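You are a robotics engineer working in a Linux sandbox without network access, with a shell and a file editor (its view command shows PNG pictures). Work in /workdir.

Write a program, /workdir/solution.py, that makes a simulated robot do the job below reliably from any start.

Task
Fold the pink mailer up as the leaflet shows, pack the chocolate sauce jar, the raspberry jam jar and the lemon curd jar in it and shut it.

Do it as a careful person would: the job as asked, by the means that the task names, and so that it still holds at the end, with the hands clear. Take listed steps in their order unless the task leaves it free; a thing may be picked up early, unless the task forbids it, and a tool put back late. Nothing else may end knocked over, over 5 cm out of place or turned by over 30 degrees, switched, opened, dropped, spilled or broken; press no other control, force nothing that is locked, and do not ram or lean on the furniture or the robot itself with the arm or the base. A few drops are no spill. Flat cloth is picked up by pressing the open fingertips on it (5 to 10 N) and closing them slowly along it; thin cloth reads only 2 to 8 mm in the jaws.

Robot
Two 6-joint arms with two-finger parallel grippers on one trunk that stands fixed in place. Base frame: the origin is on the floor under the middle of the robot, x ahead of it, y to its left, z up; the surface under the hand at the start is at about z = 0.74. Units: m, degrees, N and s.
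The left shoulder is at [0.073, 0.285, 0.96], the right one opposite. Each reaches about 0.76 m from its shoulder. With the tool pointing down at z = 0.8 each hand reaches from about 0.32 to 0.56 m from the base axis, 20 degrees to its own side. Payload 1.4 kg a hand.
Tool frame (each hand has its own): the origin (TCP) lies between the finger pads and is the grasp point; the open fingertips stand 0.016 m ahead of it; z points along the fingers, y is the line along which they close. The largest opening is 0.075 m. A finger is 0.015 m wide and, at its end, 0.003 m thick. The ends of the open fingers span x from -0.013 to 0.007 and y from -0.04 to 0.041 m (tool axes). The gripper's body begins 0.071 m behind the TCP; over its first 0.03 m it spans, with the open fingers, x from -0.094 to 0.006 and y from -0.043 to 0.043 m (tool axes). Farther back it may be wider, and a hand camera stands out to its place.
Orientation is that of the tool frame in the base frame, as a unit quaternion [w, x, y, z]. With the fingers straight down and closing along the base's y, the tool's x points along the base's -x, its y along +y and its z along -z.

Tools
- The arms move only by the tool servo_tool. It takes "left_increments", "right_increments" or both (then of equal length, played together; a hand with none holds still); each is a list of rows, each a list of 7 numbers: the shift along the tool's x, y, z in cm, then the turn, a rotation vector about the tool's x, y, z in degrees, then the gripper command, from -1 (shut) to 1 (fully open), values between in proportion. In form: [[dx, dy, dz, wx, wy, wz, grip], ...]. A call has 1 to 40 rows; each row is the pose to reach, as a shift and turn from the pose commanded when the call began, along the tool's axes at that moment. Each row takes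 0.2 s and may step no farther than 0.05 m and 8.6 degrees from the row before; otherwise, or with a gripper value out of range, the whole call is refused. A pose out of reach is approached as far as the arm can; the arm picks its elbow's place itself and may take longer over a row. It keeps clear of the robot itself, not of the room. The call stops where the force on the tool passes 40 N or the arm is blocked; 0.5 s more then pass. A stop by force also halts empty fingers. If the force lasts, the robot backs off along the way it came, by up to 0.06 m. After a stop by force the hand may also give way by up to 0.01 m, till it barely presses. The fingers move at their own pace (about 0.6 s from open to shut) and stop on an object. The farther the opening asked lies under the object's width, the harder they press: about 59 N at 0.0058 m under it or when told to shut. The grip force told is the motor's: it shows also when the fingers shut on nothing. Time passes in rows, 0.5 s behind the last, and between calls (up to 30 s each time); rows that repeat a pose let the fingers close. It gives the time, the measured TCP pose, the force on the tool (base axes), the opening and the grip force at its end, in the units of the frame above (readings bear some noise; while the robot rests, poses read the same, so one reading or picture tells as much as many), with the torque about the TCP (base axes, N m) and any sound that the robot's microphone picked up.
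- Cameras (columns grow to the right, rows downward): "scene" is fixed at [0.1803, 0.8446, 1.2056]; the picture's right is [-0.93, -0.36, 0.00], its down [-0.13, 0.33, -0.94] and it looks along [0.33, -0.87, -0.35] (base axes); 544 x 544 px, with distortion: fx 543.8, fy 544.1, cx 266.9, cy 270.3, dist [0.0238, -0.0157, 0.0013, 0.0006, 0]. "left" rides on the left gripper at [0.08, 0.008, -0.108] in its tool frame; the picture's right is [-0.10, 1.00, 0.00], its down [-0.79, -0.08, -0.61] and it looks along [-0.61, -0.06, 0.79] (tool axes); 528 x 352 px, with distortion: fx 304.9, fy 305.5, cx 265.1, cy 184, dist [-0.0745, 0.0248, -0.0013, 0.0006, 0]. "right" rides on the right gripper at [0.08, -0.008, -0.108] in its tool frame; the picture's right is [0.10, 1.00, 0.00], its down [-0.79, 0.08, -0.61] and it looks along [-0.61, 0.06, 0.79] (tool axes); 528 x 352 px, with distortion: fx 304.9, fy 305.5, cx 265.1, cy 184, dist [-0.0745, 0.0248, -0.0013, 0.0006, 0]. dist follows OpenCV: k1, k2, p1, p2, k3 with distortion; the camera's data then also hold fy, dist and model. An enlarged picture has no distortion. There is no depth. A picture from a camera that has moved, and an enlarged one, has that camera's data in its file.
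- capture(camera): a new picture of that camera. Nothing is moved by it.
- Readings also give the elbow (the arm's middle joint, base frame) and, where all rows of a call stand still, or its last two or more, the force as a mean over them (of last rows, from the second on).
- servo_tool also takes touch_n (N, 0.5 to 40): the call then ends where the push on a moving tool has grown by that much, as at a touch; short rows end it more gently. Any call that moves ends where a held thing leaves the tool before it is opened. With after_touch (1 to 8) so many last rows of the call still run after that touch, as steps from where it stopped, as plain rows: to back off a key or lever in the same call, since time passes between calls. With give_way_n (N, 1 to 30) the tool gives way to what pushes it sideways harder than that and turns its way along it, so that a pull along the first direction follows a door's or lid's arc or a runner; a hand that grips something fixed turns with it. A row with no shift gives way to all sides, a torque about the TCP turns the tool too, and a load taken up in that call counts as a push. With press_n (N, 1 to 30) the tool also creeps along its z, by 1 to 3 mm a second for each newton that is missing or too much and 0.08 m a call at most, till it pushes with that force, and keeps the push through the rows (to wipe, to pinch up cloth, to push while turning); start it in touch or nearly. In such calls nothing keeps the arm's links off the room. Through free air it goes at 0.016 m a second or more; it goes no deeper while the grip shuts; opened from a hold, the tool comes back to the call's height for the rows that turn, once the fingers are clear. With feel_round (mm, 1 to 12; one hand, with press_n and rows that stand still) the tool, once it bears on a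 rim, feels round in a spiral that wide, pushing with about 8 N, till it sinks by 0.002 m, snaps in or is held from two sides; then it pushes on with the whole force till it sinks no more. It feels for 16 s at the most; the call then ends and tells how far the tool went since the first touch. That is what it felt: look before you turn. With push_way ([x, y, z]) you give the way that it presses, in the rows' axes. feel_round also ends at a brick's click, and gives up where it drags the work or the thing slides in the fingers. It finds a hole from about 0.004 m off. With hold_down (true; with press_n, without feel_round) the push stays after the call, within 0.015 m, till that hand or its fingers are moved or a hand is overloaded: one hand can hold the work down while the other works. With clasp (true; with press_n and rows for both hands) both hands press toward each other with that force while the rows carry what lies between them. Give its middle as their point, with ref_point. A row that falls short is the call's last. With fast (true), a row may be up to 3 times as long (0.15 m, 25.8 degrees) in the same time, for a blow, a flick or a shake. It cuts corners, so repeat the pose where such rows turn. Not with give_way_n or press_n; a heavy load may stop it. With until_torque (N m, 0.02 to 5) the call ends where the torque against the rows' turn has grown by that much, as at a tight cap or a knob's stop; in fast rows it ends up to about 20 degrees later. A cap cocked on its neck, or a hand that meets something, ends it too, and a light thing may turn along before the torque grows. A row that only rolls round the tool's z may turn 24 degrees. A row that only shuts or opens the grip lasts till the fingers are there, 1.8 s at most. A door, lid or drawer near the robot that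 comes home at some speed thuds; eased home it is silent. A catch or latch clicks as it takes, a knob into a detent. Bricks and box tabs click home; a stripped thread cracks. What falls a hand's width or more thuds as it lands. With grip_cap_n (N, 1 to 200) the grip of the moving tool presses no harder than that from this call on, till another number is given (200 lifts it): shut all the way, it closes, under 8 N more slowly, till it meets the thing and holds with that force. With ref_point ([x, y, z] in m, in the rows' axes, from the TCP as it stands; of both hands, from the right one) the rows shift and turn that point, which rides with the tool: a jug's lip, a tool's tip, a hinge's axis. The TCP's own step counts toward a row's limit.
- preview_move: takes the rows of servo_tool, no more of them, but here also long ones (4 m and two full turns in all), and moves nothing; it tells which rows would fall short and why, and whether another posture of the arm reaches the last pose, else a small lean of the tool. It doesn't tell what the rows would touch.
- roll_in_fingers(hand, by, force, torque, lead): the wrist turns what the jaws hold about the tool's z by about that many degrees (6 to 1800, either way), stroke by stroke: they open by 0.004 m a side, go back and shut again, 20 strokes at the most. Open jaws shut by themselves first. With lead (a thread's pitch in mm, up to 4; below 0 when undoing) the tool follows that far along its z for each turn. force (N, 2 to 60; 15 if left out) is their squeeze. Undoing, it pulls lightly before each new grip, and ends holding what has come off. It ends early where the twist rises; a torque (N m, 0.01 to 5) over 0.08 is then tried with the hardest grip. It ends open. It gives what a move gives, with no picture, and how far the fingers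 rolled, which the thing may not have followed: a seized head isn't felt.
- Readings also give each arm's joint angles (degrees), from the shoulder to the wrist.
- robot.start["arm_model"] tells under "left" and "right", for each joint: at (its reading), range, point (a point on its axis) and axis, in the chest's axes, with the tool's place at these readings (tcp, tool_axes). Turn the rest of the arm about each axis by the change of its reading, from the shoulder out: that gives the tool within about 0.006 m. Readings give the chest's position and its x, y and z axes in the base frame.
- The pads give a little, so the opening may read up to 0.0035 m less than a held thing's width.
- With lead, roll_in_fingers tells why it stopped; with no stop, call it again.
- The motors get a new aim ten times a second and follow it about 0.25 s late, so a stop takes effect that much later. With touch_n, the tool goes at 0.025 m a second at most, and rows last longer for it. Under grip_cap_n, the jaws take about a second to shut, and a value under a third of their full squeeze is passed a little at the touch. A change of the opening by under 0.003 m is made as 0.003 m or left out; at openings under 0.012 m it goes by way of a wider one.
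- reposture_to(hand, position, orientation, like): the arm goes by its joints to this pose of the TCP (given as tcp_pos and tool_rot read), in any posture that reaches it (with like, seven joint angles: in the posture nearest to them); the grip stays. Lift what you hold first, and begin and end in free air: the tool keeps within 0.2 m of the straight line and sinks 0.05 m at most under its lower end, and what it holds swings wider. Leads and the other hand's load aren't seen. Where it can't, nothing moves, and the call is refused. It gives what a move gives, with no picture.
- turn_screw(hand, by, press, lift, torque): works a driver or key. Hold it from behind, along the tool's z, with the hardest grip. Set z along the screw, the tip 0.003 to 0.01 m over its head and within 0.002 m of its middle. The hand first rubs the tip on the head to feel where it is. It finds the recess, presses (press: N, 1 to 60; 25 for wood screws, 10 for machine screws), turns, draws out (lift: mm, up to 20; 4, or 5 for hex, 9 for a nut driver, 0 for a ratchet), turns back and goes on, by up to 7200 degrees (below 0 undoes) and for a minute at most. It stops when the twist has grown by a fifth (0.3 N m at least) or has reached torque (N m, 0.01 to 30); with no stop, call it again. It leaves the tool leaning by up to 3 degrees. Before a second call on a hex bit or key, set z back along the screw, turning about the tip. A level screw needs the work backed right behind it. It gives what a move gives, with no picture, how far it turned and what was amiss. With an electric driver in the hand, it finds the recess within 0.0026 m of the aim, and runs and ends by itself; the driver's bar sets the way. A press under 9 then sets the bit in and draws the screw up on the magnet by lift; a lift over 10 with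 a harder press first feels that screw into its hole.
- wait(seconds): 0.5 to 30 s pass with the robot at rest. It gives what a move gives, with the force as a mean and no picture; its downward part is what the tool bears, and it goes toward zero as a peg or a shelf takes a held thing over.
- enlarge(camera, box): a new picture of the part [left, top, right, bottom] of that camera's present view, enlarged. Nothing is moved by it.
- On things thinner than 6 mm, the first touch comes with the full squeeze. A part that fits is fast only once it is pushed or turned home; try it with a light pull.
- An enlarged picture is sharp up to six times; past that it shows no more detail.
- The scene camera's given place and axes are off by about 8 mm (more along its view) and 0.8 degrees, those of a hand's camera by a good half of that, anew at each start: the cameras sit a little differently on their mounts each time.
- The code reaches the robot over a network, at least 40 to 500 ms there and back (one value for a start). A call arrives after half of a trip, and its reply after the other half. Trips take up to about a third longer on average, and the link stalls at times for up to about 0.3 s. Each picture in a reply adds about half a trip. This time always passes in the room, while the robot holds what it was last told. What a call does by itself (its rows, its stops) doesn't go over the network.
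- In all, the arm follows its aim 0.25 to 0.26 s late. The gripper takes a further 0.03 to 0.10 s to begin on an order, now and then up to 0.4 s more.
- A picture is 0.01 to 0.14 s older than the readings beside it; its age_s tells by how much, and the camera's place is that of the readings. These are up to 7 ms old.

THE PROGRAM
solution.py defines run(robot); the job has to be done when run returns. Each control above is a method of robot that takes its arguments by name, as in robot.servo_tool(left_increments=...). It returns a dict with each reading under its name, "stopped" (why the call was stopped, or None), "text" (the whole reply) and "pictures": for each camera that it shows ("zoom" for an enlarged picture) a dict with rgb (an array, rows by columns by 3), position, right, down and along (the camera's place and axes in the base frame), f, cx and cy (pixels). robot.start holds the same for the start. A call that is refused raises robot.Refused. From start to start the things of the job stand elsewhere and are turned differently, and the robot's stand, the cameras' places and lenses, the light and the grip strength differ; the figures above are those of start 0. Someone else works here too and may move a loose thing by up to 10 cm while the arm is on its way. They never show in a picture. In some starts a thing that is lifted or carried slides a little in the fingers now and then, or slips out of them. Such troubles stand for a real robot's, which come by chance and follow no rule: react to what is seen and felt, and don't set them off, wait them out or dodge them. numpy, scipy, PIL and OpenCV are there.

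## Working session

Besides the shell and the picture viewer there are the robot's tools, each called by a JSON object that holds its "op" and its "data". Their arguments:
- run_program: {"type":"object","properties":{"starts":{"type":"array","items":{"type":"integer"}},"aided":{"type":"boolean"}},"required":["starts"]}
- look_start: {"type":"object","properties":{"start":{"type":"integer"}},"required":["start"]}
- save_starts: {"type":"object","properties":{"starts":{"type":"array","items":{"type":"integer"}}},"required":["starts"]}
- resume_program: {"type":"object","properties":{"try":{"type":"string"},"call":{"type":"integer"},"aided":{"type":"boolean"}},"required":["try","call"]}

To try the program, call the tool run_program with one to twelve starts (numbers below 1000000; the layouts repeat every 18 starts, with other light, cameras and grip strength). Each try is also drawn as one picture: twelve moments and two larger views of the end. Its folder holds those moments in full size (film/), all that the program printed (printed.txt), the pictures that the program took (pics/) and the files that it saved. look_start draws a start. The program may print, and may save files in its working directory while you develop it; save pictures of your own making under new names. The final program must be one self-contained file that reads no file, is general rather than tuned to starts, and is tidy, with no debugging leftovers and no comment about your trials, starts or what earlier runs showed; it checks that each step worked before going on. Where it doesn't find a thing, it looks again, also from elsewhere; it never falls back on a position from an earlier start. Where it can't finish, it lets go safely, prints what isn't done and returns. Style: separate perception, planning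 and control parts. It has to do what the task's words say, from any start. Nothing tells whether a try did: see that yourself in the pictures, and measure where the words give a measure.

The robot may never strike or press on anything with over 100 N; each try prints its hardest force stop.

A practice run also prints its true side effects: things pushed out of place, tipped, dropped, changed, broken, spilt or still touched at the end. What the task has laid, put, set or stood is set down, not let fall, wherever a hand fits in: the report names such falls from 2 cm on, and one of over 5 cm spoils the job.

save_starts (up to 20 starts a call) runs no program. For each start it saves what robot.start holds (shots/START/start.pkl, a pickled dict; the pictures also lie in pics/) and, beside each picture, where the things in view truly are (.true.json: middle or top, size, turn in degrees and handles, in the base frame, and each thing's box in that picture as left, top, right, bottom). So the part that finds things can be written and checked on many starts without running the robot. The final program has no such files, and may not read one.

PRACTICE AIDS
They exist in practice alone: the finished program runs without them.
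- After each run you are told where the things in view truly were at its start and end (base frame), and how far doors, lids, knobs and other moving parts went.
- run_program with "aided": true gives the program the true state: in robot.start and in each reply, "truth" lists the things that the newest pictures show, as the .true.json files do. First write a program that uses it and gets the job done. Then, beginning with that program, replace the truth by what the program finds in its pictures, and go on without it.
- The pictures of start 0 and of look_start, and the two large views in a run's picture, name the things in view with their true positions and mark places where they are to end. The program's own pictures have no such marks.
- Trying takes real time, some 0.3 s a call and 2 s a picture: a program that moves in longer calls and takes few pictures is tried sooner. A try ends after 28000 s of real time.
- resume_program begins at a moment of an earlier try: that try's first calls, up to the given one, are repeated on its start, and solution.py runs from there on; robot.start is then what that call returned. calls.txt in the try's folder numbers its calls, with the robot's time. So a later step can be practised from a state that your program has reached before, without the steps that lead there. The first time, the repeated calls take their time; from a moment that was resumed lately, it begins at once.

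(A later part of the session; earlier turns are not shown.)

```bash
cd /workdir && sed -n 330,670p dev/s5_job.py
```

```text
    # ---- Ears and side walls ----

    def bend(self, side, name, top, lead=16):
        """Push one panel over to the top angle with the shut fingers."""
        rig, m = self.rig, self.mailer
        rest, way = m.angle(side, name), np.sign(top)
        first = push_goal(side, m, name, rest - way * lead).pose
        self.travel({side: Goal(backed(first, 70), 0)})
        rig.reach({side: first}, step=20, within=2.5)
        self.expect({named(side, name): sprung(top)})
        if 'ear' in name:
            m = m.but({name.split()[0]: 74})
        rig.sweep(side, [push_goal(side, m, name, a, ramp(way * (a - rest), -10, 20)) for a in stations(rest + way * 5, top, 19)],
                  [push_goal(side, m, name, a) for a in stations(top - way * 10, sprung(top) - way * lead, 15)])
        rig.withdraw(side)

    def fold_ears(self, side):
        self.bring(HOME)
        self.hold(-side, ON_FLAP)
        for name in ('back ear', 'front ear'):
            if self.mailer.angle(side, name) < 82:
                self.bend(side, name, 172)
        self.expect({'front': 74, 'back': 62})
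        self.rig.withdraw(-side)

    def raise_flap(self, side):
        """Tilt the mailer by its front wall, get a finger under the side flap and crease it."""
        self.bring(HOME)
        rig, m = self.rig, self.mailer
        self.pinch_front(-side)
        held = front_pinch(-side, m, -65, 89, 32, 25)
        above, beside, under = hook_path(side, m, side_goal(side, m, 14), 8)
        self.travel({side: above}, 100)
        rig.reach({-side: [held, shifted(held.pose, 45 * UP)], side: beside}, step=15, within=2.5)
        rig.reach({side: under}, step=15, within=3)
        self.expect({'front': 85, part(side, 'outer wall'): 45})
        rig.move({-side: [held, Goal(held.pose, 0, -5 * UP, held.at)], side: side_goal(side, m, 22)}, step=10, hold=1)
        rig.sweep(side, [side_goal(side, m, a, 1) for a in stations(35, 117, 16)], [side_goal(side, m, a) for a in (100, 84, 66, 50)])
        rig.move({side: shifted(rig.arms[side].goal.pose, m.vector(side, (-25, 0, 50)))})
        rig.let_go(-side)

    def roll_wall(self, side):
        """Fold the side flap up, over the ears and down inside."""
        rig, m = self.rig, self.mailer
        outer, *curl = (m.angle(side, name) for name in SIDE_CREASES)
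        stroke, upright, onward = (wall_prop, 94, 215) if sum(curl) > 45 else (side_goal, 117, 130)
        path = hook_path(side, m, stroke(side, m, max(outer - 15, 14)), 8)
        self.travel({side: path[0]})
        rig.reach({side: path[1:]}, within=3)
        self.expect({part(side, name): 90 for name in SIDE_CREASES})
        rig.sweep(side, [stroke(side, m, a, 1) for a in stations(max(outer, 30), upright, 16)])
        for fold in stations(onward, 250, 12):
            rig.follow(side, side_goal(side, m, fold, 2 * (fold < 205)), .5, step=10, grip_cap_n=15)
            rep(side, 'roll %d' % fold, 2, at=finger_tip(-1, rig.arms[side].opening))
        rig.arms[side].trim = np.zeros(6)
        rig.move({side: wall_clamp(side, m, 30, 17, 40)}, step=4, swing=3)

    def seat_wall(self, side, force):
        """With the palm on the doubled wall, nip it ever narrower till its tabs find the slots."""
        rig, m = self.rig, self.mailer
        rig.move({side: wall_clamp(side, m, 30, 23)}, step=4, swing=3, hold=1)
        rep(side, 'tilted', at=HEEL)
        rig.nip(side, stations(18, 14, 1.4))
        rep(side, 'narrow', at=HEEL)
        if rig.arms[side].opening > 24:
            raise Trouble('the inner wall is jammed')
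        rig.move({side: [wall_clamp(side, m, None, 15), wall_clamp(side, m, None, 15, down=force)]}, step=4, hold=1)
        rep(side, 'palm', at=HEEL)
        for jaw in (12, 10, 9, 8, 7, 6, 4):
            if rig.clicks < 2:
                rig.grip(side, jaw)
                rig.grip(side, max(jaw + 5, 12))
                rep(side, 'nipped %d' % jaw, at=HEEL)
        rig.grip(side, 19)

    def lock_wall(self, side):
        self.bring(LOCKING, (14, 25, 7))
        rig = self.rig
        rig.clicks = 0
        self.latched.discard(side)
        if self.turned_in(side):
            self.expect({part(side, name): 90 for name in SIDE_CREASES})
            self.approach({side: wall_clamp(side, self.mailer, 44, 85)})
            rig.reach({side: wall_clamp(side, self.mailer, 44, 30)}, step=12, within=2.5)
            self.seat_wall(side, 8)
        else:
            take, leave = (self.hold_front, rig.let_go) if self.locked(-side) else (self.hold_ears, rig.lift_off)
            take(-side)
            self.roll_wall(side)
            self.seat_wall(side, 8)
            leave(-side)
        for force in (11, 6, None):
            rig.move({side: wall_clamp(side, self.mailer, 19, 13, down=15)}, step=4, hold=3)
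            rep(side, 'home', at=HEEL)
            if rig.clicks >= 2:
                break
            if force is None:
                raise Trouble('the tabs did not click')
            self.seat_wall(side, force)
        self.latched.add(side)
        rig.grip(side, OPENING)
        rig.lift_off(side, by=75)

    def turned_in(self, side):
        return sum(self.angle(name, side) for name in SIDE_CREASES) > 255

    def locked(self, side):
        return side in self.latched and self.turned_in(side)

    # ---- Jars ----

    def take_jar(self, name, pitches):
        rig, place = self.rig, self.jars[name]
        side = jar_side(place)
        pose, _ = jar_grasp(side, place, self.things(name), pitches)
        self.travel({side: Goal(shifted(pose, 70 * UP), OPENING)}, 60)
        rig.move({side: rig.arms[side].goal})
        self.confirm(jar_stands(rig.look(side), place), name)
        rig.reach({side: pose}, step=15, within=2.5)
        rig.grip(side, 0, 30)
        rep(side, 'took ' + name, at=(0, 0, 0))
        if not 37 < rig.arms[side].opening < 47:
            raise Trouble(f'the {name} is not in the fingers')
        rig.arms[side].laden, self.carried = True, (name, pose)
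        del self.jars[name]
        rig.move({side: shifted(pose, 15 * UP)}, step=10)
        return side, pose

    def set_jar(self, side, pose, jaw=OPENING):
        """Lower the jar in hand until it stands, and let go of it."""
        rig, arm = self.rig, self.rig.arms[side]
        rig.move({side: shifted(pose, 18 * UP)}, step=15, hold=1)
        if arm.miss()[2] < -15:
            raise Trouble('there is something under the jar')
        rig.settle([side], 1.5)
        hanging = arm.load[2]
        for rise in (10, 4, -3):
            rig.move({side: shifted(pose, rise * UP)}, step=4, hold=1)
            rep(side, 'lowered', at=(0, 0, 0))
            if arm.load[2] > hanging + 7:
                break
        arm.laden = False
        if arm.opening > 37:
            self.saw_jar(self.carried[0], pose[:2, 3])
        rig.grip(side, jaw)
        rig.move({side: shifted(pose, 75 * UP)}, step=12)

    def parking(self, name):
        return parking_spot(self.jars[name], [place for key, place in self.jars.items() if key != name], needed_room(self.mailer))

    def in_the_way(self):
        room = needed_room(self.mailer)
        return [name for name, place in self.jars.items() if room.query(place)[0] < JAR_RADIUS + 22 and norm(self.parking(name) - place) > 15]

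    def park_jar(self, name):
        spot = self.parking(name)
        side, pose = self.take_jar(name, ASLANT)
        pose, _ = jar_grasp(side, spot, self.things(), [pitch_of(pose)])
        self.travel({side: shifted(pose, 18 * UP)}, 10)
        self.set_jar(side, pose)

    def pack_jar(self, name, slot):
        if not handy(self.jars[name]):
            return self.park_jar(name)
        self.bring(HOME)
        rig, m = self.rig, self.mailer
        side, pose = self.take_jar(name, UPRIGHT)
        slot = free_slot(slot, self.packed.values())
        pose = m.hand(side, (-side * slot[0], slot[1], GRIP_HEIGHT + CARD), 0, pitch_of(pose), at=(0, 0, 0))
        self.travel({side: shifted(pose, m.vector(side, (-165 + side * slot[0], -10, 15)))}, 10)
        rig.move({side: [shifted(pose, m.vector(side, (-155 + side * slot[0], -5, 85))), shifted(pose, 85 * UP)]}, step=25)
        rig.settle([side], 2)
        self.set_jar(side, pose, 52)

    # ---- Lid ----

    def lean_lid(self, side=LEFT):
        self.bring(HOME)
        self.hold_front(-side, 8)
        self.bend(side, 'lid', -52, 12)
        self.rig.let_go(-side)

    def fold_wing(self, side):
        self.bring(HOME)
        self.hold_tuck(-side)
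        self.bend(side, 'wing', 174, 18)
        self.rig.let_go(-side)

    def fold_tuck(self, side=LEFT, top=100):
        self.bring(HOME)
        rig, m = self.rig, self.mailer
        self.hold_tuck(side)
        self.expect({'tuck': sprung(top)})
        for tuck in stations(45, top, 20):
            rig.follow(side, tuck_pinch(side, m, -24, tuck, 0, 3), .5, swing=6)
        rep(side, 'tuck')
        rig.arms[side].trim = np.zeros(6)
        rig.move({side: [tuck_pinch(side, m, -20, tuck) for tuck in stations(top - 10, sprung(top), 15)]}, swing=6)
        rig.let_go(side)

    def shut(self, side=LEFT, top=122, low=46):
        """Lower the lid, curl the tuck in behind the front wall and press the lid down."""
        self.bring(HOME, (14, 25, 6))
        rig, arm, m = self.rig, self.rig.arms[side], self.mailer
        lid, tuck = m.angles['lid'], m.angles['tuck']
        first = straddle(side, m, lid - 2, tuck - 5, wide=OPENING).pose
        self.approach({side: Goal(shifted(first, 30 * UP), OPENING)})
        rig.reach({side: first}, step=15, within=2.5)
        self.expect({'lid': low, 'tuck': 70})
        for angle in stations(min(lid + 8, low), low, 12):
            rig.follow(side, straddle(side, m, angle, np.interp(angle, (lid, lid + 30), (tuck, 70)), 0, 2.5, OPENING), .5, step=10)
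        rep(side, 'lowered', at=finger_tip(-1, arm.opening))
        self.travel({-side: Goal(backstop(-side, m, 72, 70), OPENING)})
        rig.reach({-side: [backstop(-side, m, 72, 10), backstop(-side, m, 58, 8)]}, step=15, within=2)
        rig.press({-side: backstop(-side, m, 58, 0)}, 14, OPENING)
        arm.trim = np.zeros(6)
        for angle in stations(80, top, 11):
            rig.follow(side, straddle(side, m, low + 2, angle, np.interp(angle, (70, 105), (1, 4)), 3), .6, step=10, grip_cap_n=25, hold=1)
            rep(side, 'tuck %d' % angle, 2, at=finger_tip(-1, arm.opening))
        for angle in (56, 62, 68):
            rig.follow(side, straddle(side, m, angle, top - 4, 3, 4), .5, step=10, hold=1)
            rep(side, 'lid %d' % angle, at=finger_tip(-1, arm.opening))
        self.expect({'lid': 90, 'tuck': 90})
        for step in ((71, 30, 42, 4), (73, 16, 42, 4), (75, 4, 48, 4), (82, -4, 58, 5), (90, -6, 62, 7), (92, -6, 62, 12)):
            rig.follow(side, lid_press(side, m, *step), .3, step=8, hold=1)
            rep(side, 'press %d' % step[0], 2, at=finger_tip(1, arm.opening))
            if arm.miss(finger_tip(-side, arm.opening))[2] < -15:
                raise Trouble('the lid is blocked')
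        rig.withdraw(side)
        rig.withdraw(-side, 90)

    # ---- Sequence ----

    def put_back(self, side):
        """Set the jar in hand down where it was taken or, failing that, where the hand is."""
        pose = self.carried[1]
        try:
            self.travel({side: shifted(pose, 18 * UP)}, 10)
        except Trouble:
            pose = self.rig.arms[side].pose
            pose = shifted(pose, UP * (TABLE + GRIP_HEIGHT - pose[2, 3]))
        if self.rig.arms[side].laden:
            self.set_jar(side, pose)

    def release(self):
        """Let go of everything gently and draw both hands back."""
        rig = self.rig
        for side, arm in rig.arms.items():
            try:
                arm.trim = np.zeros(6)
                if arm.laden:
                    self.put_back(side)
                rig.move({side: Goal(arm.pose, min(arm.opening + 22, OPENING))}, step=8, hold=2)
                if self.mailer and Skyline(self.mailer.cloud(), 60).lack(side, arm.pose, arm.opening) > 0:
                    rig.withdraw(side)
            except Trouble as trouble:
                note('release', trouble)
                print(f'letting go: {trouble}')

    def attempt(self, what, act):
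        try:
            act()
            return True
        except Trouble as trouble:
            print(f'{what}: {trouble}')
            note('TROUBLE', trouble)
            self.release()
            return False

    def look(self, how):
        if not any(self.attempt('looking', how) for _ in range(3)):
            raise Unfinished('looking at the work')

    def ensure(self, what, done, act, look=None, tries=4):
        """Act, and look at the outcome, until it is done."""
        while not done():
            if not tries:
                raise Unfinished(what)
            tries -= 1
            note('--', what, tries)
            self.attempt(what, act)
            self.look(look or self.survey)
            checkpoint(self, what)

    def angle(self, name, side=LEFT):
        return self.mailer.angle(side, name)

    def prepare(self):
        self.look(self.find_blank)
        self.look(self.find_jars)
        checkpoint(self, 'calibrated')
        self.ensure('making room', lambda: not self.in_the_way(), lambda: self.park_jar(self.in_the_way()[0]), self.find_jars, 7)
        self.look(self.survey)

    def fold_walls(self):
        self.ensure('lifting the front wall', lambda: self.angle('front') > 45, self.flip_front)
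        self.ensure('folding the front wall', lambda: self.angle('front') > 76, self.fold_front)
        self.ensure('folding the back wall', lambda: self.angle('back') > 66, self.fold_back)

    def turn_in_ears(self):
        for side in (RIGHT, LEFT):
            self.ensure('folding the ' + part(side, 'ears'), lambda: min(self.angle(n, side) for n in ('front ear', 'back ear')) > 82,
                        lambda: self.fold_ears(side))

    def fold_sides(self):
        for side in (LEFT, RIGHT):
            self.ensure('raising the ' + part(side, 'outer wall'), lambda: self.angle('outer wall', side) > 28, lambda: self.raise_flap(side))
        for side in (RIGHT, LEFT):
            self.ensure('locking the ' + part(side, 'inner wall'), lambda: self.locked(side), lambda: self.lock_wall(side))

    def pack(self):
        self.ensure('opening the lid', lambda: self.angle('lid') < -12, self.lean_lid)
        self.look(self.find_jars)
        for name, slot in zip(sorted(JARS, key=lambda name: -self.jars[name][1]), SLOTS):
            self.ensure('packing the ' + name, lambda: name in self.packed, lambda: self.pack_jar(name, slot), self.check_packing, 6)

    def close(self):
        for side in BOTH:
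            self.ensure('folding the ' + part(side, 'wing'), lambda: self.angle('wing', side) > 84, lambda: self.fold_wing(side))
        self.ensure('folding the tuck', lambda: self.angle('tuck') > 42, self.fold_tuck)
        self.ensure('shutting the lid', lambda: self.angle('lid') > 85, self.shut)


def run(robot):
    job = Job(robot)
    stages = {'finding the things': job.prepare, 'the front and back walls': job.fold_walls, 'the ears': job.turn_in_ears,
              'the side walls': job.fold_sides, 'packing the jars': job.pack, 'shutting the lid': job.close}
    try:
        for name in list(stages):
            stages[name]()
            del stages[name]
    except Unfinished as step:
        print(f'Gave up on {step}. Not done: {", ".join(stages)}.')
    else:
        print('The mailer is folded, packed and shut.')
    job.attempt('drawing the hands back', lambda: job.rest(*BOTH))
```

```bash
cd /workdir && cat dev/s1_geom.py
```

```text
"""Fold a roll-end mailer, pack three jars in it and shut it.

Lengths are in mm and angles in degrees. The mailer's frame lies on the table under the middle of its
base: X to its right, Y toward its lid, Z up. Strokes are written for the left side (side = -1) and
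mirrored for the right one (side = +1).
"""
import copy
import re

import cv2
import numpy as np
from scipy.optimize import least_squares
from scipy.spatial import cKDTree
from scipy.spatial.transform import Rotation

# ----------------------------------------------------------------------------------------------
# Geometry
# ----------------------------------------------------------------------------------------------
def note(*a): pass                                                                      # DEV
UP = np.array([0., 0., 1.])
LEFT, RIGHT = BOTH = -1, 1
TABLE = 740.0


def turn(vector):
    return Rotation.from_rotvec(np.array(vector, float), degrees=True).as_matrix()


def turn_of(matrix):
    return Rotation.from_matrix(matrix).as_rotvec(degrees=True)


def frame(rotation=np.eye(3), position=(0, 0, 0)):
    pose = np.eye(4)
    pose[:3, :3], pose[:3, 3] = rotation, position
    return pose


def inverse(pose):
    return frame(pose[:3, :3].T, -pose[:3, :3].T @ pose[:3, 3])


def apply(pose, points):
    return np.asarray(points, float) @ pose[:3, :3].T + pose[:3, 3]


def nudge(pose, x):
    """The pose shifted by x[:3] and turned by x[3:6] in its own axes."""
    return pose @ frame(turn(x[3:6]), x[:3])


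def difference(a, b):
    d = inverse(a) @ b
    return np.r_[d[:3, 3], turn_of(d[:3, :3])]


def between(a, b, share):
    return nudge(a, difference(a, b) * share)


def shifted(pose, shift):
    return frame(pose[:3, :3], pose[:3, 3] + shift)


def on_table(x, y, yaw):
    return frame(turn(UP * yaw), (x, y, TABLE))


def polar(angle):
    return np.array([np.cos(np.radians(angle)), np.sin(np.radians(angle))])


def norm(v):
    return np.linalg.norm(v, axis=-1)


def ramp(value, low, high):
    return np.clip((value - low) / (high - low), 0, 1)


def block(xs, ys, zs):
    return [(x, y, z) for x in xs for y in ys for z in zs]


def filled(corners):
    """Points all through a convex solid."""
    corners = np.array(corners, float)
    return np.concatenate([np.linspace(a, b, int(norm(b - a) / 18) + 2) for k, a in enumerate(corners) for b in corners[:k]])


# ----------------------------------------------------------------------------------------------
# Model of the arms
# ----------------------------------------------------------------------------------------------
UPPER_ARM, FOREARM, ELBOW_KINK, WRIST, HAND, FINGER_OFFSET = 264.1, 252.1, np.radians(13.74), 74.0, 166.3, 44.0
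JOINT_LOW = np.array([-148, -88, 2, -88, 2, -118.])
JOINT_HIGH = np.array([148, 118, 175, 88, 178, 118.])
STIFFNESS = np.radians([80, 80, 80, 10, 10, 10.])       # N m per degree of the servos
FLEX = np.array([.04, .04, .04, .9, .9, .9])             # degrees per N m that the motors do not see
OPENING = 75.0
TIP = np.array([0, 0, 16.])
FINGER = np.array([(5, 0, 16), (5, 2.4, 16), (-4, 0, 16), (-4, 2.4, 16), (5, 7, -11), (5, 22.4, -48), (5, 22.4, -71),
                   (5, 2.5, -71), (-15, 0, 4), (-45, 1.5, -27), (-94, 2.5, -57), (-94, 20, -57), (-94, 20, -71)])
FINGER_EDGES = np.concatenate([np.linspace(a, b, 28) for a, b in (
    ((5, 0, 16), (5, 0, -38)), ((5, 2.4, 16), (5, 7, -11)), ((5, 7, -11), (5, 18, -38)),
    ((-4, 0, 16), (-45, 1.5, -27)), ((-4, 2.4, 16), (-45, 9, -27)))])
FINGER_SILHOUETTE = [[(5, 59.86, -48), (5, 44.54, -11.43), (4.75, 39.88, 16), (4, 37.5, 16)],
                     [(-4, 37.5, 18.5), (-15, 36.86, 4.14), (-45, 39.04, -27)]]
FINGER_SOLID = filled(FINGER)
HAND_SOLIDS = [filled(block((-94, 6), (-43, 43), (-71, -101))), filled(block((-72, -16), (-28, 28), (-101, -200))),
               filled(block((72, 102), (-22, 22), (-100, -135)))]
WRIST_SOLID = filled(block((-76, 45), (-25, 25), (-25, 25)))


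def arm_base(side):
    return np.array([60.2, -300. * side, 960.])


def joints_for(side, pose):
    """Joint angles that put the tool at the pose, and the reach that is left over."""
    x, z = pose[:3, 0], pose[:3, 2]
    wrist = pose[:3, 3] - HAND * z - FINGER_OFFSET * x - arm_base(side)
    azimuth = np.arctan2(wrist[1], wrist[0])
    out = np.array([np.cos(azimuth), np.sin(azimuth), 0])
    pitch = np.arctan2(z @ out, z[2]) % (2 * np.pi)
    a, b = wrist @ out - 20 - WRIST * np.sin(pitch), wrist[2] - WRIST * np.cos(pitch)
    bend = np.arccos(np.clip((a * a + b * b - UPPER_ARM ** 2 - FOREARM ** 2) / (2 * UPPER_ARM * FOREARM), -1, 1))
    shoulder = np.arctan2(a, b) - np.arctan2(FOREARM * np.sin(bend), UPPER_ARM + FOREARM * np.cos(bend))
    elbow = bend + ELBOW_KINK
    x0 = np.cos(pitch) * out - np.sin(pitch) * UP
    swing = np.arccos(np.clip(z[0] * out[1] - z[1] * out[0], -1, 1))
    roll = np.arctan2(np.cross(x, x0) @ z, x0 @ x)
    angles = np.degrees([-azimuth, shoulder, elbow, pitch - shoulder - elbow, swing, roll])
    return angles, UPPER_ARM + FOREARM - np.hypot(a, b)


def arm_chain(side, angles):
    """Tool pose, and a point and the direction of each joint's axis."""
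    a, b, c, d, e, f = np.radians(angles)
    out, across = np.array([np.cos(a), -np.sin(a), 0]), np.array([np.sin(a), np.cos(a), 0])

    def way(pitch):
        return np.sin(pitch) * out + np.cos(pitch) * UP
    links = [arm_base(side), 20 * out, UPPER_ARM * way(b), FOREARM * way(b + c - ELBOW_KINK), WRIST * way(b + c + d), np.zeros(3)]
    points = np.cumsum(links, axis=0)
    x0, z = way(b + c + d + np.pi / 2), np.sin(e) * way(b + c + d) - np.cos(e) * across
    x = np.cos(f) * x0 + np.sin(f) * np.cross(x0, z)
    pose = frame(np.c_[x, np.cross(z, x), z], points[5] + HAND * z + FINGER_OFFSET * x)
    return pose, points, np.array([-UP, across, across, across, -x0, -z])


def joint_torques(points, axes, at, force):
    return (axes * np.cross((at - points) / 1000, force)).sum(1)


def gravity_torques(side, angles):
    pose, p, axes = arm_chain(side, angles)
    masses = [(1.3, (p[1] + p[2]) / 2), (1.0, (p[2] + p[3]) / 2), (.45, (p[3] + p[4]) / 2),
              (.35, p[4] + 20 * pose[:3, 2]), (.65, p[4] + pose[:3, :3] @ (10, 0, 75))]
    return sum(joint_torques(p, axes, at, -9.81 * mass * UP) * (np.arange(6) <= k + 1) for k, (mass, at) in enumerate(masses))


def comfort(side, pose):
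    """How far the pose keeps from the arm's limits; below 0 it is out of reach."""
    angles, slack = joints_for(side, pose)
    return min(slack / 3, (angles - JOINT_LOW).min(), (JOINT_HIGH - angles).min())


def hand_solids(opening):
    return [(FINGER_SOLID + (0, opening / 2, 0)) * (1, which, 1) for which in (1, -1)] + HAND_SOLIDS


def hand_points(side, pose, opening):
    """Points all through the fingers, the hand, its camera and the wrist's housing."""
    _, points, axes = arm_chain(side, joints_for(side, pose)[0])
    housing = frame(np.c_[-axes[4], axes[3], np.cross(axes[3], axes[4])], points[4])
    return np.r_[apply(pose, np.concatenate(hand_solids(opening))), apply(housing, WRIST_SOLID)]


def hand_rotation(head, pitch=0, roll=0):
    """head: where the hand's camera looks, from X; pitch points the fingers that way, roll to the left of it."""
    return turn(UP * head) @ turn((roll, 0, 0)) @ turn((0, -pitch, 0)) @ np.diag([-1., 1, -1])


class Goal:
    """A true tool pose, an opening (None: as it is) and a force that the tool's point `at` is to exert there."""

    def __init__(self, pose, jaw=None, force=(0, 0, 0), at=TIP):
        self.pose, self.jaw, self.force, self.at = pose, jaw, np.array(force, float), np.array(at, float)


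def finger_tip(which, opening):
    return np.array([0, which * opening / 2, 16])


# ----------------------------------------------------------------------------------------------
# Model of the mailer and the jars
# ----------------------------------------------------------------------------------------------
CARD = 3.0
JAR_RADIUS, JAR_HEIGHT = 22., 39.
LID_RADIUS, LID_HEIGHT = 21.5, 33.5


def blank_panels():
    """name -> (parent, hinge point, hinge direction, cut lines, outline), all in the flat blank."""
    def mirrored(points):
        return [(-x, y) for x, y in points]

    def flipped(points):
        return [(x, -y) for x, y in points]

    def strip(x, y0, y1):
        return [(x, y0), (x, y1), (-x, y1), (-x, y0)]
    notch = [(11 * c, -119.3 + 11 * s) for c, s in polar(np.linspace(0, 180, 7)).T]
    lip = [(100, -119.3), *notch, (-100, -119.3)]
    tuck = [(86.6, 229.3), (86.7, 262), (85, 269.6), (80.5, 276.5), (73.2, 281.5), (65.5, 283.2)]
    tuck += mirrored(tuck)[::-1]
    slot = [(93.9, 17.5), (93.9, 41.5), (99, 41.5), (99, 17.5), (93.9, 17.5)]
    slots = [slot, mirrored(slot), flipped(slot), flipped(mirrored(slot))]
    ear = [(100, -116.5), (126, -115), (151.3, -101), (151.3, -63.2), (147.7, -59.6), (100, -59.6)]
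    outer = [(103.3, 56.2), (108.5, 57.6), (166.3, 57.6)]
    top = [(166.3, 53.6), (173, 53.3)]
    inner = [(173, 53.3), (233, 50.4), (233, 40.8), (236, 38.3), (236, 20.6), (233, 18.4)]
    inner += flipped(inner)[::-1]
    wing = [(92.1, 121.7), (100.5, 122.7), (108.6, 126.1), (118.2, 132.8), (128, 142.7), (138.6, 157), (145, 167.2),
            (145, 201.8), (92.1, 221)]
    panels = {'base': (None, (0, 56.5), (-1, 0), slots, strip(103.3, -56.5, 56.5)),
              'front': ('base', (0, -56.5), (-1, 0), [lip], [(100, -56.5), *lip, (-100, -56.5)]),
              'back': ('base', (0, 56.5), (1, 0), [], strip(100, 56.5, 119.4)),
              'lid': ('back', (0, 119.4), (1, 0), [], strip(92.1, 119.4, 229.3)),
              'tuck': ('lid', (0, 229.3), (1, 0), [tuck], tuck)}
    for side in (LEFT, RIGHT):
        sided = mirrored if side == LEFT else list
        for name, parent, x, cuts, outline in (
                ('front ear', 'front', 100, [ear], ear),
                ('back ear', 'back', 100, [flipped(ear)], flipped(ear)),
                ('outer wall', 'base', 103.3, [outer, flipped(outer)], outer + flipped(outer)[::-1]),
                ('wall top', part(side, 'outer wall'), 166.3, [top, flipped(top)], top + flipped(top)[::-1]),
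                ('inner wall', part(side, 'wall top'), 173, [inner], inner),
                ('wing', 'lid', 92.1, [wing], wing)):
            panels[part(side, name)] = (parent, (side * x, 0), (0, -side), [sided(c) for c in cuts], sided(outline))
    return panels


def part(side, name=''):
    return ('left ' if side == LEFT else 'right ') + name


PANELS = blank_panels()
NAMES = list(PANELS)
MAP_ORIGIN = np.array([250, 130])


def panel_map():
    """Half-millimetre raster of the flat blank that holds each panel's number."""
    numbers = np.full((860, 1000), -1, np.int32)
    shapes = [(PANELS[name][4], k) for k, name in enumerate(NAMES)] + [(slot, -1) for slot in PANELS['base'][3]]
    for outline, number in shapes:
        cv2.fillPoly(numbers, [np.round((np.array(outline) + MAP_ORIGIN) * 2).astype(np.int32)], number)
    return numbers


PANEL_MAP = panel_map()


def panel_at(xy):
    cell = np.clip(np.round((xy + MAP_ORIGIN) * 2).astype(int), 0, np.array(PANEL_MAP.shape[::-1]) - 1)
    return PANEL_MAP[cell[..., 1], cell[..., 0]]


def rim_samples():
    """Points along all edges: panel number, that of the panel hinged there or -1, place, direction, outward direction."""
    rows = []
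    for number, (parent, point, axis, cuts, outline) in enumerate(PANELS.values()):
        crease = [corner for corner in outline if abs(np.subtract(corner, point) @ np.abs(axis)[::-1]) < .1]
        for cut, other in [(cut, -1) for cut in cuts] + ([(crease, NAMES.index(parent))] if parent else []):
            for a, b in zip(np.array(cut[:-1], float), np.array(cut[1:], float)):
                length = norm(b - a)
                along = (b - a) / length
                out = np.array([along[1], -along[0]])
                if panel_at((a + b) / 2 + 1.2 * out) == number:
                    out = -out
                count = round(length / 3) if length > 4 else 0
                rows += [(number, other, *(a + (b - a) * (k + .5) / count + out * (other >= 0)), 0, *along, 0, *out, 0) for k in range(count)]
    rows = np.array(rows)
    return *rows[:, :2].T.astype(int), rows[:, 2:5], rows[:, 5:8], rows[:, 8:11]


def outline_samples():
    outlines = [np.array([(*corner, 0) for corner in panel[4]]) for panel in PANELS.values()]
    outlines = [np.concatenate([np.linspace(a, b, int(norm(b - a) / 30) + 1, endpoint=False) for a, b in zip(o, np.roll(o, -1, 0))])
                for o in outlines]
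    return np.repeat(np.arange(len(outlines)), [len(o) for o in outlines]), np.concatenate(outlines)


def face_samples(step):
    grid = np.stack(np.meshgrid(np.arange(-240, 241, step), np.arange(-115, 290, step), [0.]), -1).reshape(-1, 3)
    numbers = panel_at(grid[:, :2])
    return numbers[numbers >= 0], grid[numbers >= 0]


RIM_PANEL, RIM_NEIGHBOUR, RIM_POINT, RIM_ALONG, RIM_OUT = rim_samples()
OUTLINE_PANEL, OUTLINE_POINT = outline_samples()
FACE_PANEL, FACE_POINT = face_samples(12)


def hinge(point, axis, angle):
    rotation, point = turn(np.array([*axis, 0.]) * angle), np.array([*point, 0.])
    return frame(rotation, point - rotation @ point)


def panel_frames(angles):
    """For each panel, the pose that takes it from the flat blank to its place in the mailer's frame."""
    frames = {None: frame(position=UP * CARD / 2)}
    for name, (parent, point, axis, _, _) in PANELS.items():
        frames[name] = frames[parent] @ hinge(point, axis, angles.get(name, 0.))
    return np.array([frames[name] for name in NAMES])


def placed(frames, numbers, points):
    return np.einsum('nij,nj->ni', frames[numbers, :3, :3], points) + frames[numbers, :3, 3]


def in_sight(frames, eye, points, numbers):
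    """Which points are not hidden from the eye by a panel other than their own."""
    eyes = np.einsum('pji,pj->pi', frames[:, :3, :3], eye - frames[:, :3, 3])[:, None]
    local = np.einsum('pji,pnj->pni', frames[:, :3, :3], points[None] - frames[:, None, :3, 3])
    crosses = local[..., 2] * eyes[..., 2] < 0
    share = eyes[..., 2] / np.where(crosses, eyes[..., 2] - local[..., 2], 1)
    hit = panel_at(eyes[..., :2] + (local[..., :2] - eyes[..., :2]) * share[..., None])
    each = np.arange(len(frames))[:, None]
    return ~(crosses & (hit == each) & (each != numbers)).any(0)


def named(side, name):
    return name if name in PANELS else part(side, name)


class Mailer:
    """Where the mailer lies and how far each crease is folded; the base's angle is its tilt about its back edge."""

    def __init__(self, place, angles=()):
        self.place = np.array(place, float)
        self.pose = on_table(*self.place)
        self.angles = dict(dict.fromkeys(NAMES, 0.), **dict(angles))

    def but(self, angles):
        return Mailer(self.place, {**self.angles, **angles})

    def at(self, place):
        return Mailer(place, self.angles)

    def angle(self, side, name):
        return self.angles[named(side, name)]

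    def point(self, name, flat):
        """Where a point of a panel is in the mailer's frame."""
        return apply(panel_frames(self.angles)[NAMES.index(name)], flat)

    def hand(self, side, point, head, pitch=0, roll=0, at=TIP):
        """Tool pose that puts the tool's point `at` on a point, all as written for the left side."""
        if side == RIGHT:
            point, head, roll, at = np.multiply(point, (-1, 1, 1)), 180 - head, -roll, np.multiply(at, (1, -1, 1))
        rotation = hand_rotation(head, pitch, roll)
        return self.pose @ frame(rotation, point - rotation @ at)

    def against(self, side, name, flat, head, pitch=0, roll=0, force=0, jaw=0, at=TIP, face=1):
        """Goal at which the fingers, their point `at` by a panel's point, bear on its outer (1) or inner (-1) face."""
        number = NAMES.index(named(side, name))
        panel = self.pose @ panel_frames(self.angles)[number]
        pose = self.hand(side, self.local(side, apply(panel, (-side * flat[0], flat[1], 0))), head, pitch, roll, at)
        fingers = np.concatenate([(FINGER_EDGES + (0, jaw / 2, 0)) * (1, which, 1) for which in (1, -1) if which * at[1] * side <= 0])
        points = apply(inverse(panel) @ pose, fingers)
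        depth = (face * points[panel_at(points[:, :2]) == number, 2]).max(initial=0) + CARD / 2
        push = face * panel[:3, 2]
        return Goal(shifted(pose, -depth * push), jaw, force * push, np.multiply(at, (1, -side, 1)))

    def cloud(self):
        frames = panel_frames(self.angles)
        return apply(self.pose, np.r_[placed(frames, FACE_PANEL, FACE_POINT), placed(frames, RIM_PANEL, RIM_POINT)])

    def panels(self):
        outline = apply(self.pose, placed(panel_frames(self.angles), OUTLINE_PANEL, OUTLINE_POINT))
        return [outline[OUTLINE_PANEL == number] for number in range(len(NAMES))]

    def vector(self, side, vector):
        return self.pose[:3, :3] @ np.multiply(vector, (-side, 1, 1))

    def local(self, side, point):
        return apply(inverse(self.pose), point) * (-side, 1, 1)
```

```bash
cd /workdir && cat solution.py; echo ------; cat w/e5.py; echo -----; cat dev/dry.py; echo ----; cat dev/coll.py; ls runs | tail -12
```

```text
import sys; sys.path.insert(0,'/workdir/dev')
from harness import *
@guarded
def run(robot):
    job=begin(robot,'075_start231',491); rig=job.rig; side=LEFT; m=job.mailer; s=rig.robot
    job.hold_ears(LEFT); zoom(job,(-100,0,50),110); rig.lift_off(LEFT,by=40)
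    for dy in (-6,6):
        log('offset',dy); job.mailer=m.but({'back':80}).at(s.true_mailer().place+(dy,0,0)); job.hold_ears(LEFT); rig.lift_off(LEFT,by=40)
------
import sys,re; sys.path.insert(0,'/workdir/dev')
from sub import sub
s=open('/workdir/dev/s3_plan.py').read()
a=s.index('def ear_press('); b=s.index('def wall_prop(')
s=s[:a]+'''def ear_press(side, mailer, share, down=0, rise=0):
    """The slanted sides of the fingers on the upper corners of both ears; closing by this share draws their walls upright."""
    rear, front = (mailer.but({part(LEFT, name): 90}).point(part(LEFT, name), (-126, y, 0)) for name, y in (('back ear', 115), ('front ear', -115)))
    *point, jaw = lookup({0: (-100, (rear[1] + front[1]) / 2, 65 + rise, OPENING), 1: (-100, 0, 61, 36)}, share)
    return Goal(mailer.hand(side, point, 180, -34, 0, FINGER_SIDE), jaw, -down * UP, FINGER_SIDE)


'''+s[b:]
s=s.replace('''LID_PITCH = 30 ''','''FINGER_SIDE = np.array([-60, 0, -36.])  # where the fingers' slanted sides are broad
LID_PITCH = 30 ''')
open('/workdir/dev/s3_plan.py','w').write(s)
s=open('/workdir/dev/s5_job.py').read()
a=s.index('    def hold_ears('); b=s.index('    def hold_tuck(')
s=s[:a]+'''    def hold_ears(self, side):
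        rig, m = self.rig, self.mailer
        self.approach({side: ear_press(side, m, 0, rise=60)})
        rig.reach({side: ear_press(side, m, 0, rise=12)}, step=20, within=2)
        self.expect({'front': 90, 'back': 90})
        rig.move({side: [ear_press(side, m, 0), ear_press(side, m, 0, 9)]}, step=5, hold=1)
        rep(side, 'on ears', at=FINGER_SIDE)
        for share in (.25, .5, .75, 1):
            rig.move({side: ear_press(side, m, share, 13)}, step=8, grip_cap_n=20, hold=1)
            rep(side, 'ears %.2f' % share, at=FINGER_SIDE)

'''+s[b:]
open('/workdir/dev/s5_job.py','w').write(s)
-----
"""Development only: run the job on an ideal robot, and tell how near each step comes to the limits."""
import sys; sys.path.insert(0,'/workdir/dev')
from harness import *
import coll, json, glob
class Fake:
    class Refused(Exception): pass
    def __init__(s,start):
        s.start=pickle.load(open(f'/workdir/shots/{start}/start.pkl','rb')); s.rows=[]; s.job=None
        s.things={t['name']:t for f in glob.glob(f'/workdir/shots/{start}/pics/*.true.json') for t in json.load(open(f))['things']}
        s.pose={side:Arm(side,s.start).reading for side in BOTH}; s.jaw={side:75 for side in BOTH}
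    def reply(s):
        r=dict(stopped=None,text='click, click',time=0)
        for side in BOTH:
            n=part(side).strip(); x,y,z,w=Rotation.from_matrix(s.pose[side][:3,:3]).as_quat()
            jar=any(norm(s.pose[side][:2,3]-p)<12 for p in s.job.jars.values()) and s.pose[side][2,3]<TABLE+35 or s.job.rig.arms[side].laden
            r.update({n+'_tool_rot':[w,x,y,z],n+'_tcp_pos':s.pose[side][:3,3]/1000,n+'_gripper_width':max(s.jaw[side],42 if jar else 2)/1000,n+'_contact_force':[0,0,0],n+'_grasp_force':0})
        return r
    def servo_tool(s,**k):
        base=dict(s.pose); n=len(k.get('left_increments') or k['right_increments']); assert n<=40
        for i in range(n):
            for side in BOTH:
                rows=k.get(part(side).strip()+'_increments')
                if rows:
                    p=nudge(base[side],np.array(rows[i][:6])*(10,10,10,1,1,1)); d=difference(s.pose[side],p); assert norm(d[:3])<50 and norm(d[3:])<8.6,d
                    s.pose[side]=p; s.jaw[side]=(rows[i][6]+1)*37.5
            s.rows.append((dict(s.pose),dict(s.jaw)))
        s.calls=getattr(s,'calls',0)+1
        return s.reply()
def summary(f,tag):
    rows=f.rows[::2]+f.rows[-1:]; out=[]
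    for side in BOTH:
        P=[hand_points(side,p[side],j[side]) for p,j in rows]; cf=min(comfort(side,p[side]) for p,j in rows); A=np.concatenate(P)
        gd=np.maximum(A[:,0]-155,A[:,2]-855).min()
        lf=np.maximum(550+.65*(A[:,2]-740)-A[:,0],45-A[:,1]).min()
        jar=min([np.hypot(np.maximum(norm(A[:,:2]-j)-22,0),np.maximum(A[:,2]-779,0)).min() for j in f.job.jars.values()],default=99)
        out.append('jar%3d cf%3d gd%4d leaf%4d y%5d'%(jar,cf,gd,lf,(A[:,1]*-side).max()*-side))
    g=min(coll.gap(p[LEFT],p[RIGHT])[0] for p,j in rows)
    print('%-34s'%tag,' | '.join(out),'gap',g,'rows',len(f.rows)); f.rows=[]
def dry(start):
    f=Fake(start); job=f.job=Job(f)
    s4_ctl.Arm.learn=lambda *a:None; Rig.settle=lambda *a,**k:None; Rig.look=lambda *a:None
    m=f.things['pink mailer']; job.mailer=Mailer((m['centre'][0]*1000,m['centre'][1]*1000,m['yaw']))
    job.jars={n:np.array(f.things[n]['centre'][:2])*1000 for n in JARS}
    s5_job.checkpoint=lambda job,tag:summary(f,tag)
    Job.survey=lambda s:s.look_from(lookout(s.mailer),LOOKOUTS)
    Job.find_jars=lambda s:s.look_from(MIDDLE,JAR_LOOKOUTS[0])
    Job.approach=Job.travel; s5_job.jar_stands=lambda *a:True
    def check(s):
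        s.look_from(lookout(s.mailer),[INSIDE_VIEW]); s.survey()
        for n,p in list(s.jars.items()):
            q=s.mailer.local(LEFT,(*p,TABLE))[:2]
            if (abs(q)<(82,42)).all(): s.packed[n]=q; del s.jars[n]
    Job.check_packing=check
    return f,job
if __name__=='__main__':
  for st in sys.argv[1:]:
    f,job=dry(int(st)); job.rest(*BOTH); f.rows=[]
    if len(sys.argv)>2: s5_job.checkpoint=lambda *a:None
    before=dict(job.jars)
    job.ensure('making room', lambda: not job.in_the_way(), lambda: job.park_jar(job.in_the_way()[0]), job.find_jars, 6)
    tag=st+' '+' '.join('%d,%d'%tuple(job.jars[n])+'*'*int(norm(job.jars[n]-before[n])>1) for n in JARS)
    if len(sys.argv)>2:
        job.bring(SLANTED,(9,12,4)); summary(f,tag)
        job.mailer=HOME.but({part(s,n):90 for s in BOTH for n in SIDE_CREASES+('front ear','back ear')}|dict(front=90,back=90,lid=-21)); job.survey(); f.rows=[]; job.pack(); summary(f,'   pack')
    else: print(tag); job.fold_walls(); job.turn_in_ears(); job.fold_sides(); job.pack(); job.close(); print(f.calls)
----
"""Development only: clearance of the hand from the card."""
from s1_geom import *
from scipy.spatial import ConvexHull, Delaunay
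from scipy.ndimage import distance_transform_edt
np.set_printoptions(precision=1, suppress=True, linewidth=170)
DT=np.array([distance_transform_edt(PANEL_MAP!=k)/2 for k in range(len(NAMES))])
def surf(pts,step):
    pts=np.array(pts,float); h=ConvexHull(pts); out=[]
    for a,b,c in pts[h.simplices]:
        n=int(max(norm(a-b),norm(b-c),norm(a-c))/step)+1
        out+=[a+(b-a)*i/n+(c-a)*j/n for i in range(n+1) for j in range(n+1-i)]
    out=np.array(out); return out[np.unique(np.round(out/step*1.3),axis=0,return_index=True)[1]]
def box(x,y,z): return [(a,b,c) for a in x for b in y for c in z]
F1=surf([(5,0,16),(5,2.4,16),(-4,0,16),(-4,2.4,16),(5,7,-11),(5,0,-11),(-15,0,4),(-15,3,4),(-29,0,-11),(-29,5,-11)],2)
F2=surf([(5,7,-11),(5,1,-11),(-29,1,-11),(-29,5,-11),(5,22.4,-48),(5,2.5,-48),(-45,1.5,-27),(-76,2.5,-48),(-76,18,-48)],4)
F3=surf([(5,22.4,-48),(5,2.5,-48),(-76,2.5,-48),(-76,18,-48),(5,22.4,-71),(5,2.5,-71),(-94,2.5,-57),(-94,20,-57),(-94,20,-71),(-94,2.5,-71)],4)
FING=np.r_[F1,F2,F3]
cyl=lambda x,r,zs:[(x+r*np.cos(a),r*np.sin(a),z) for a in np.arange(0,6.28,.52) for z in zs]
BODY=np.r_[surf(box((-94,6),(-43,43),(-71,-101)),5),surf(cyl(-44,32,(-101,-200)),6)]
CAM=np.r_[surf(box((72,102),(-22,22),(-100,-135)),5),surf(box((0,72),(-8,8),(-110,-125)),5)]
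def cloud(opening):
    f=FING+(0,opening/2,0); pts=np.r_[f,f*(1,-1,1),BODY,CAM]
    lab=np.r_[np.where(np.r_[FING,FING][:,2]>8,0,1),np.full(len(BODY),2),np.full(len(CAM),3)]
    return pts,lab
LAB=['tip','finger','body','cam','wrist']
JARS=[]
SIDE=[LEFT]
HOUS=surf([(x,30*np.cos(a),30*np.sin(a)) for a in np.arange(0,6.28,.52) for x in (-45,76)],8)
def housing(pose):
    _,p,ax=arm_chain(SIDE[0],joints_for(SIDE[0],pose)[0]); x=-ax[4]
    if x@(p[4]-p[0])<0: x=-x
    y=np.cross(ax[5],x); return apply(inverse(pose),p[4]+HOUS@np.array([x,y,np.cross(x,y)]))
def distances(m,pose,opening):
    pts,lab=cloud(opening); h=housing(pose); pts=np.r_[pts,h]; lab=np.r_[lab,np.full(len(h),4)]; P=apply(inverse(m.pose)@pose,pts); fr=panel_frames(m.angles); D=[]
    for k in range(len(NAMES)):
        L=apply(inverse(fr[k]),P); c=np.round((L[:,:2]+MAP_ORIGIN)*2).astype(int); cc=np.clip(c,0,np.array(PANEL_MAP.shape[::-1])-1)
        D.append(np.hypot(DT[k][cc[:,1],cc[:,0]]+norm(c-cc)/2,np.maximum(np.abs(L[:,2])-1.5,0)))
    D.append(P[:,2]); D.append(np.min([np.hypot(np.maximum(norm(P[:,:2]-j)-22,0),np.maximum(P[:,2]-42,0)) for j in JARS]+[np.full(len(P),999)],axis=0)); return np.array(D),lab,pts
def clear(m,pose,opening,skip=()):
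    """smallest clearance per hand part; skip: panels that the fingers may touch"""
    D,lab,pts=distances(m,pose,opening); out={}
    for j,l in enumerate(LAB):
        d=D[:,lab==j].min(1)
        if j<2:
            for n in skip: d[(NAMES+['table','jar']).index(n)]=999
        out[l]=(round(float(d.min())),(NAMES+['table','jar'])[d.argmin()])
    return out
def show(m,spec,opening=0,skip=(),side=LEFT,**k):
    g=m.hand(side,*spec,**k); c=clear(m,g,opening,skip); W=arm_chain(side,joints_for(side,g)[0])[1]
    print(np.round(spec[0]).astype(int),spec[1:],'cf%d'%comfort(side,g),' '.join(f'{l}:{d}({n})' for l,(d,n) in c.items()),'W',W[5].round().astype(int))
def showg(m,goal,tag='',skip=(),side=LEFT):
    g=goal.pose; c=clear(m,g,goal.jaw or 0,skip); W=arm_chain(side,joints_for(side,g)[0])[1]
    print(tag,m.local(side,apply(g,goal.at)).round().astype(int),'cf%d'%comfort(side,g),' '.join(f'{l}:{d}({n})' for l,(d,n) in c.items()),'W',W[5].round().astype(int))
def guard(pose,opening=0):
    P=apply(pose,cloud(opening)[0][::7]); return np.maximum(P[:,0]-155,P[:,2]-855).min()
def room(pose,opening=0):
    """margin from the leaflet"""
    P=apply(pose,cloud(opening)[0][::7]); return np.maximum(580+.3*(P[:,2]-740)-P[:,0],80-P[:,1]).min()
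def rate(side,poses):
    return round(min(comfort(side,p) for p in poses)),round(min(guard(p) for p in poses)),round(min(room(p) for p in poses))
def table(f,side,xs,ys,yaws):
    for yaw in yaws:
        for y in ys: print('yaw',yaw,'y',y,' | '.join('%d: %3d %3d %3d'%(x,*rate(side,f(Mailer((x,y,yaw))))) for x in xs))
def skeleton(side,pose):
    p=arm_chain(side,joints_for(side,pose)[0])[1]
    return {'upper':(p[1],p[2]),'fore':(p[2],p[3]),'link':(p[3],p[4]),'hand':(p[4],apply(pose,(-44,0,-75))),'cam':(apply(pose,(0,0,-117)),apply(pose,(95,0,-117))),'finger':(apply(pose,(-44,0,-75)),apply(pose,(0,0,10)))}
RAD={'upper':40,'fore':35,'link':45,'hand':45,'cam':20,'finger':20}
def gap(pl,pr,n=2):
    A,B=skeleton(LEFT,pl),skeleton(RIGHT,pr); out=[]
    for a in A:
        for b in B:
            d=norm(np.linspace(*A[a],12)[:,None]-np.linspace(*B[b],12)[None]).min()
            out.append((round(d-RAD[a]-RAD[b]),a,b))
    return sorted(out)[:n]
074_start208
074_start211
074_start217
075_start218
075_start224
075_start226
075_start231
076_start231
077_start231
078_start231
079_start231
080_start231
```

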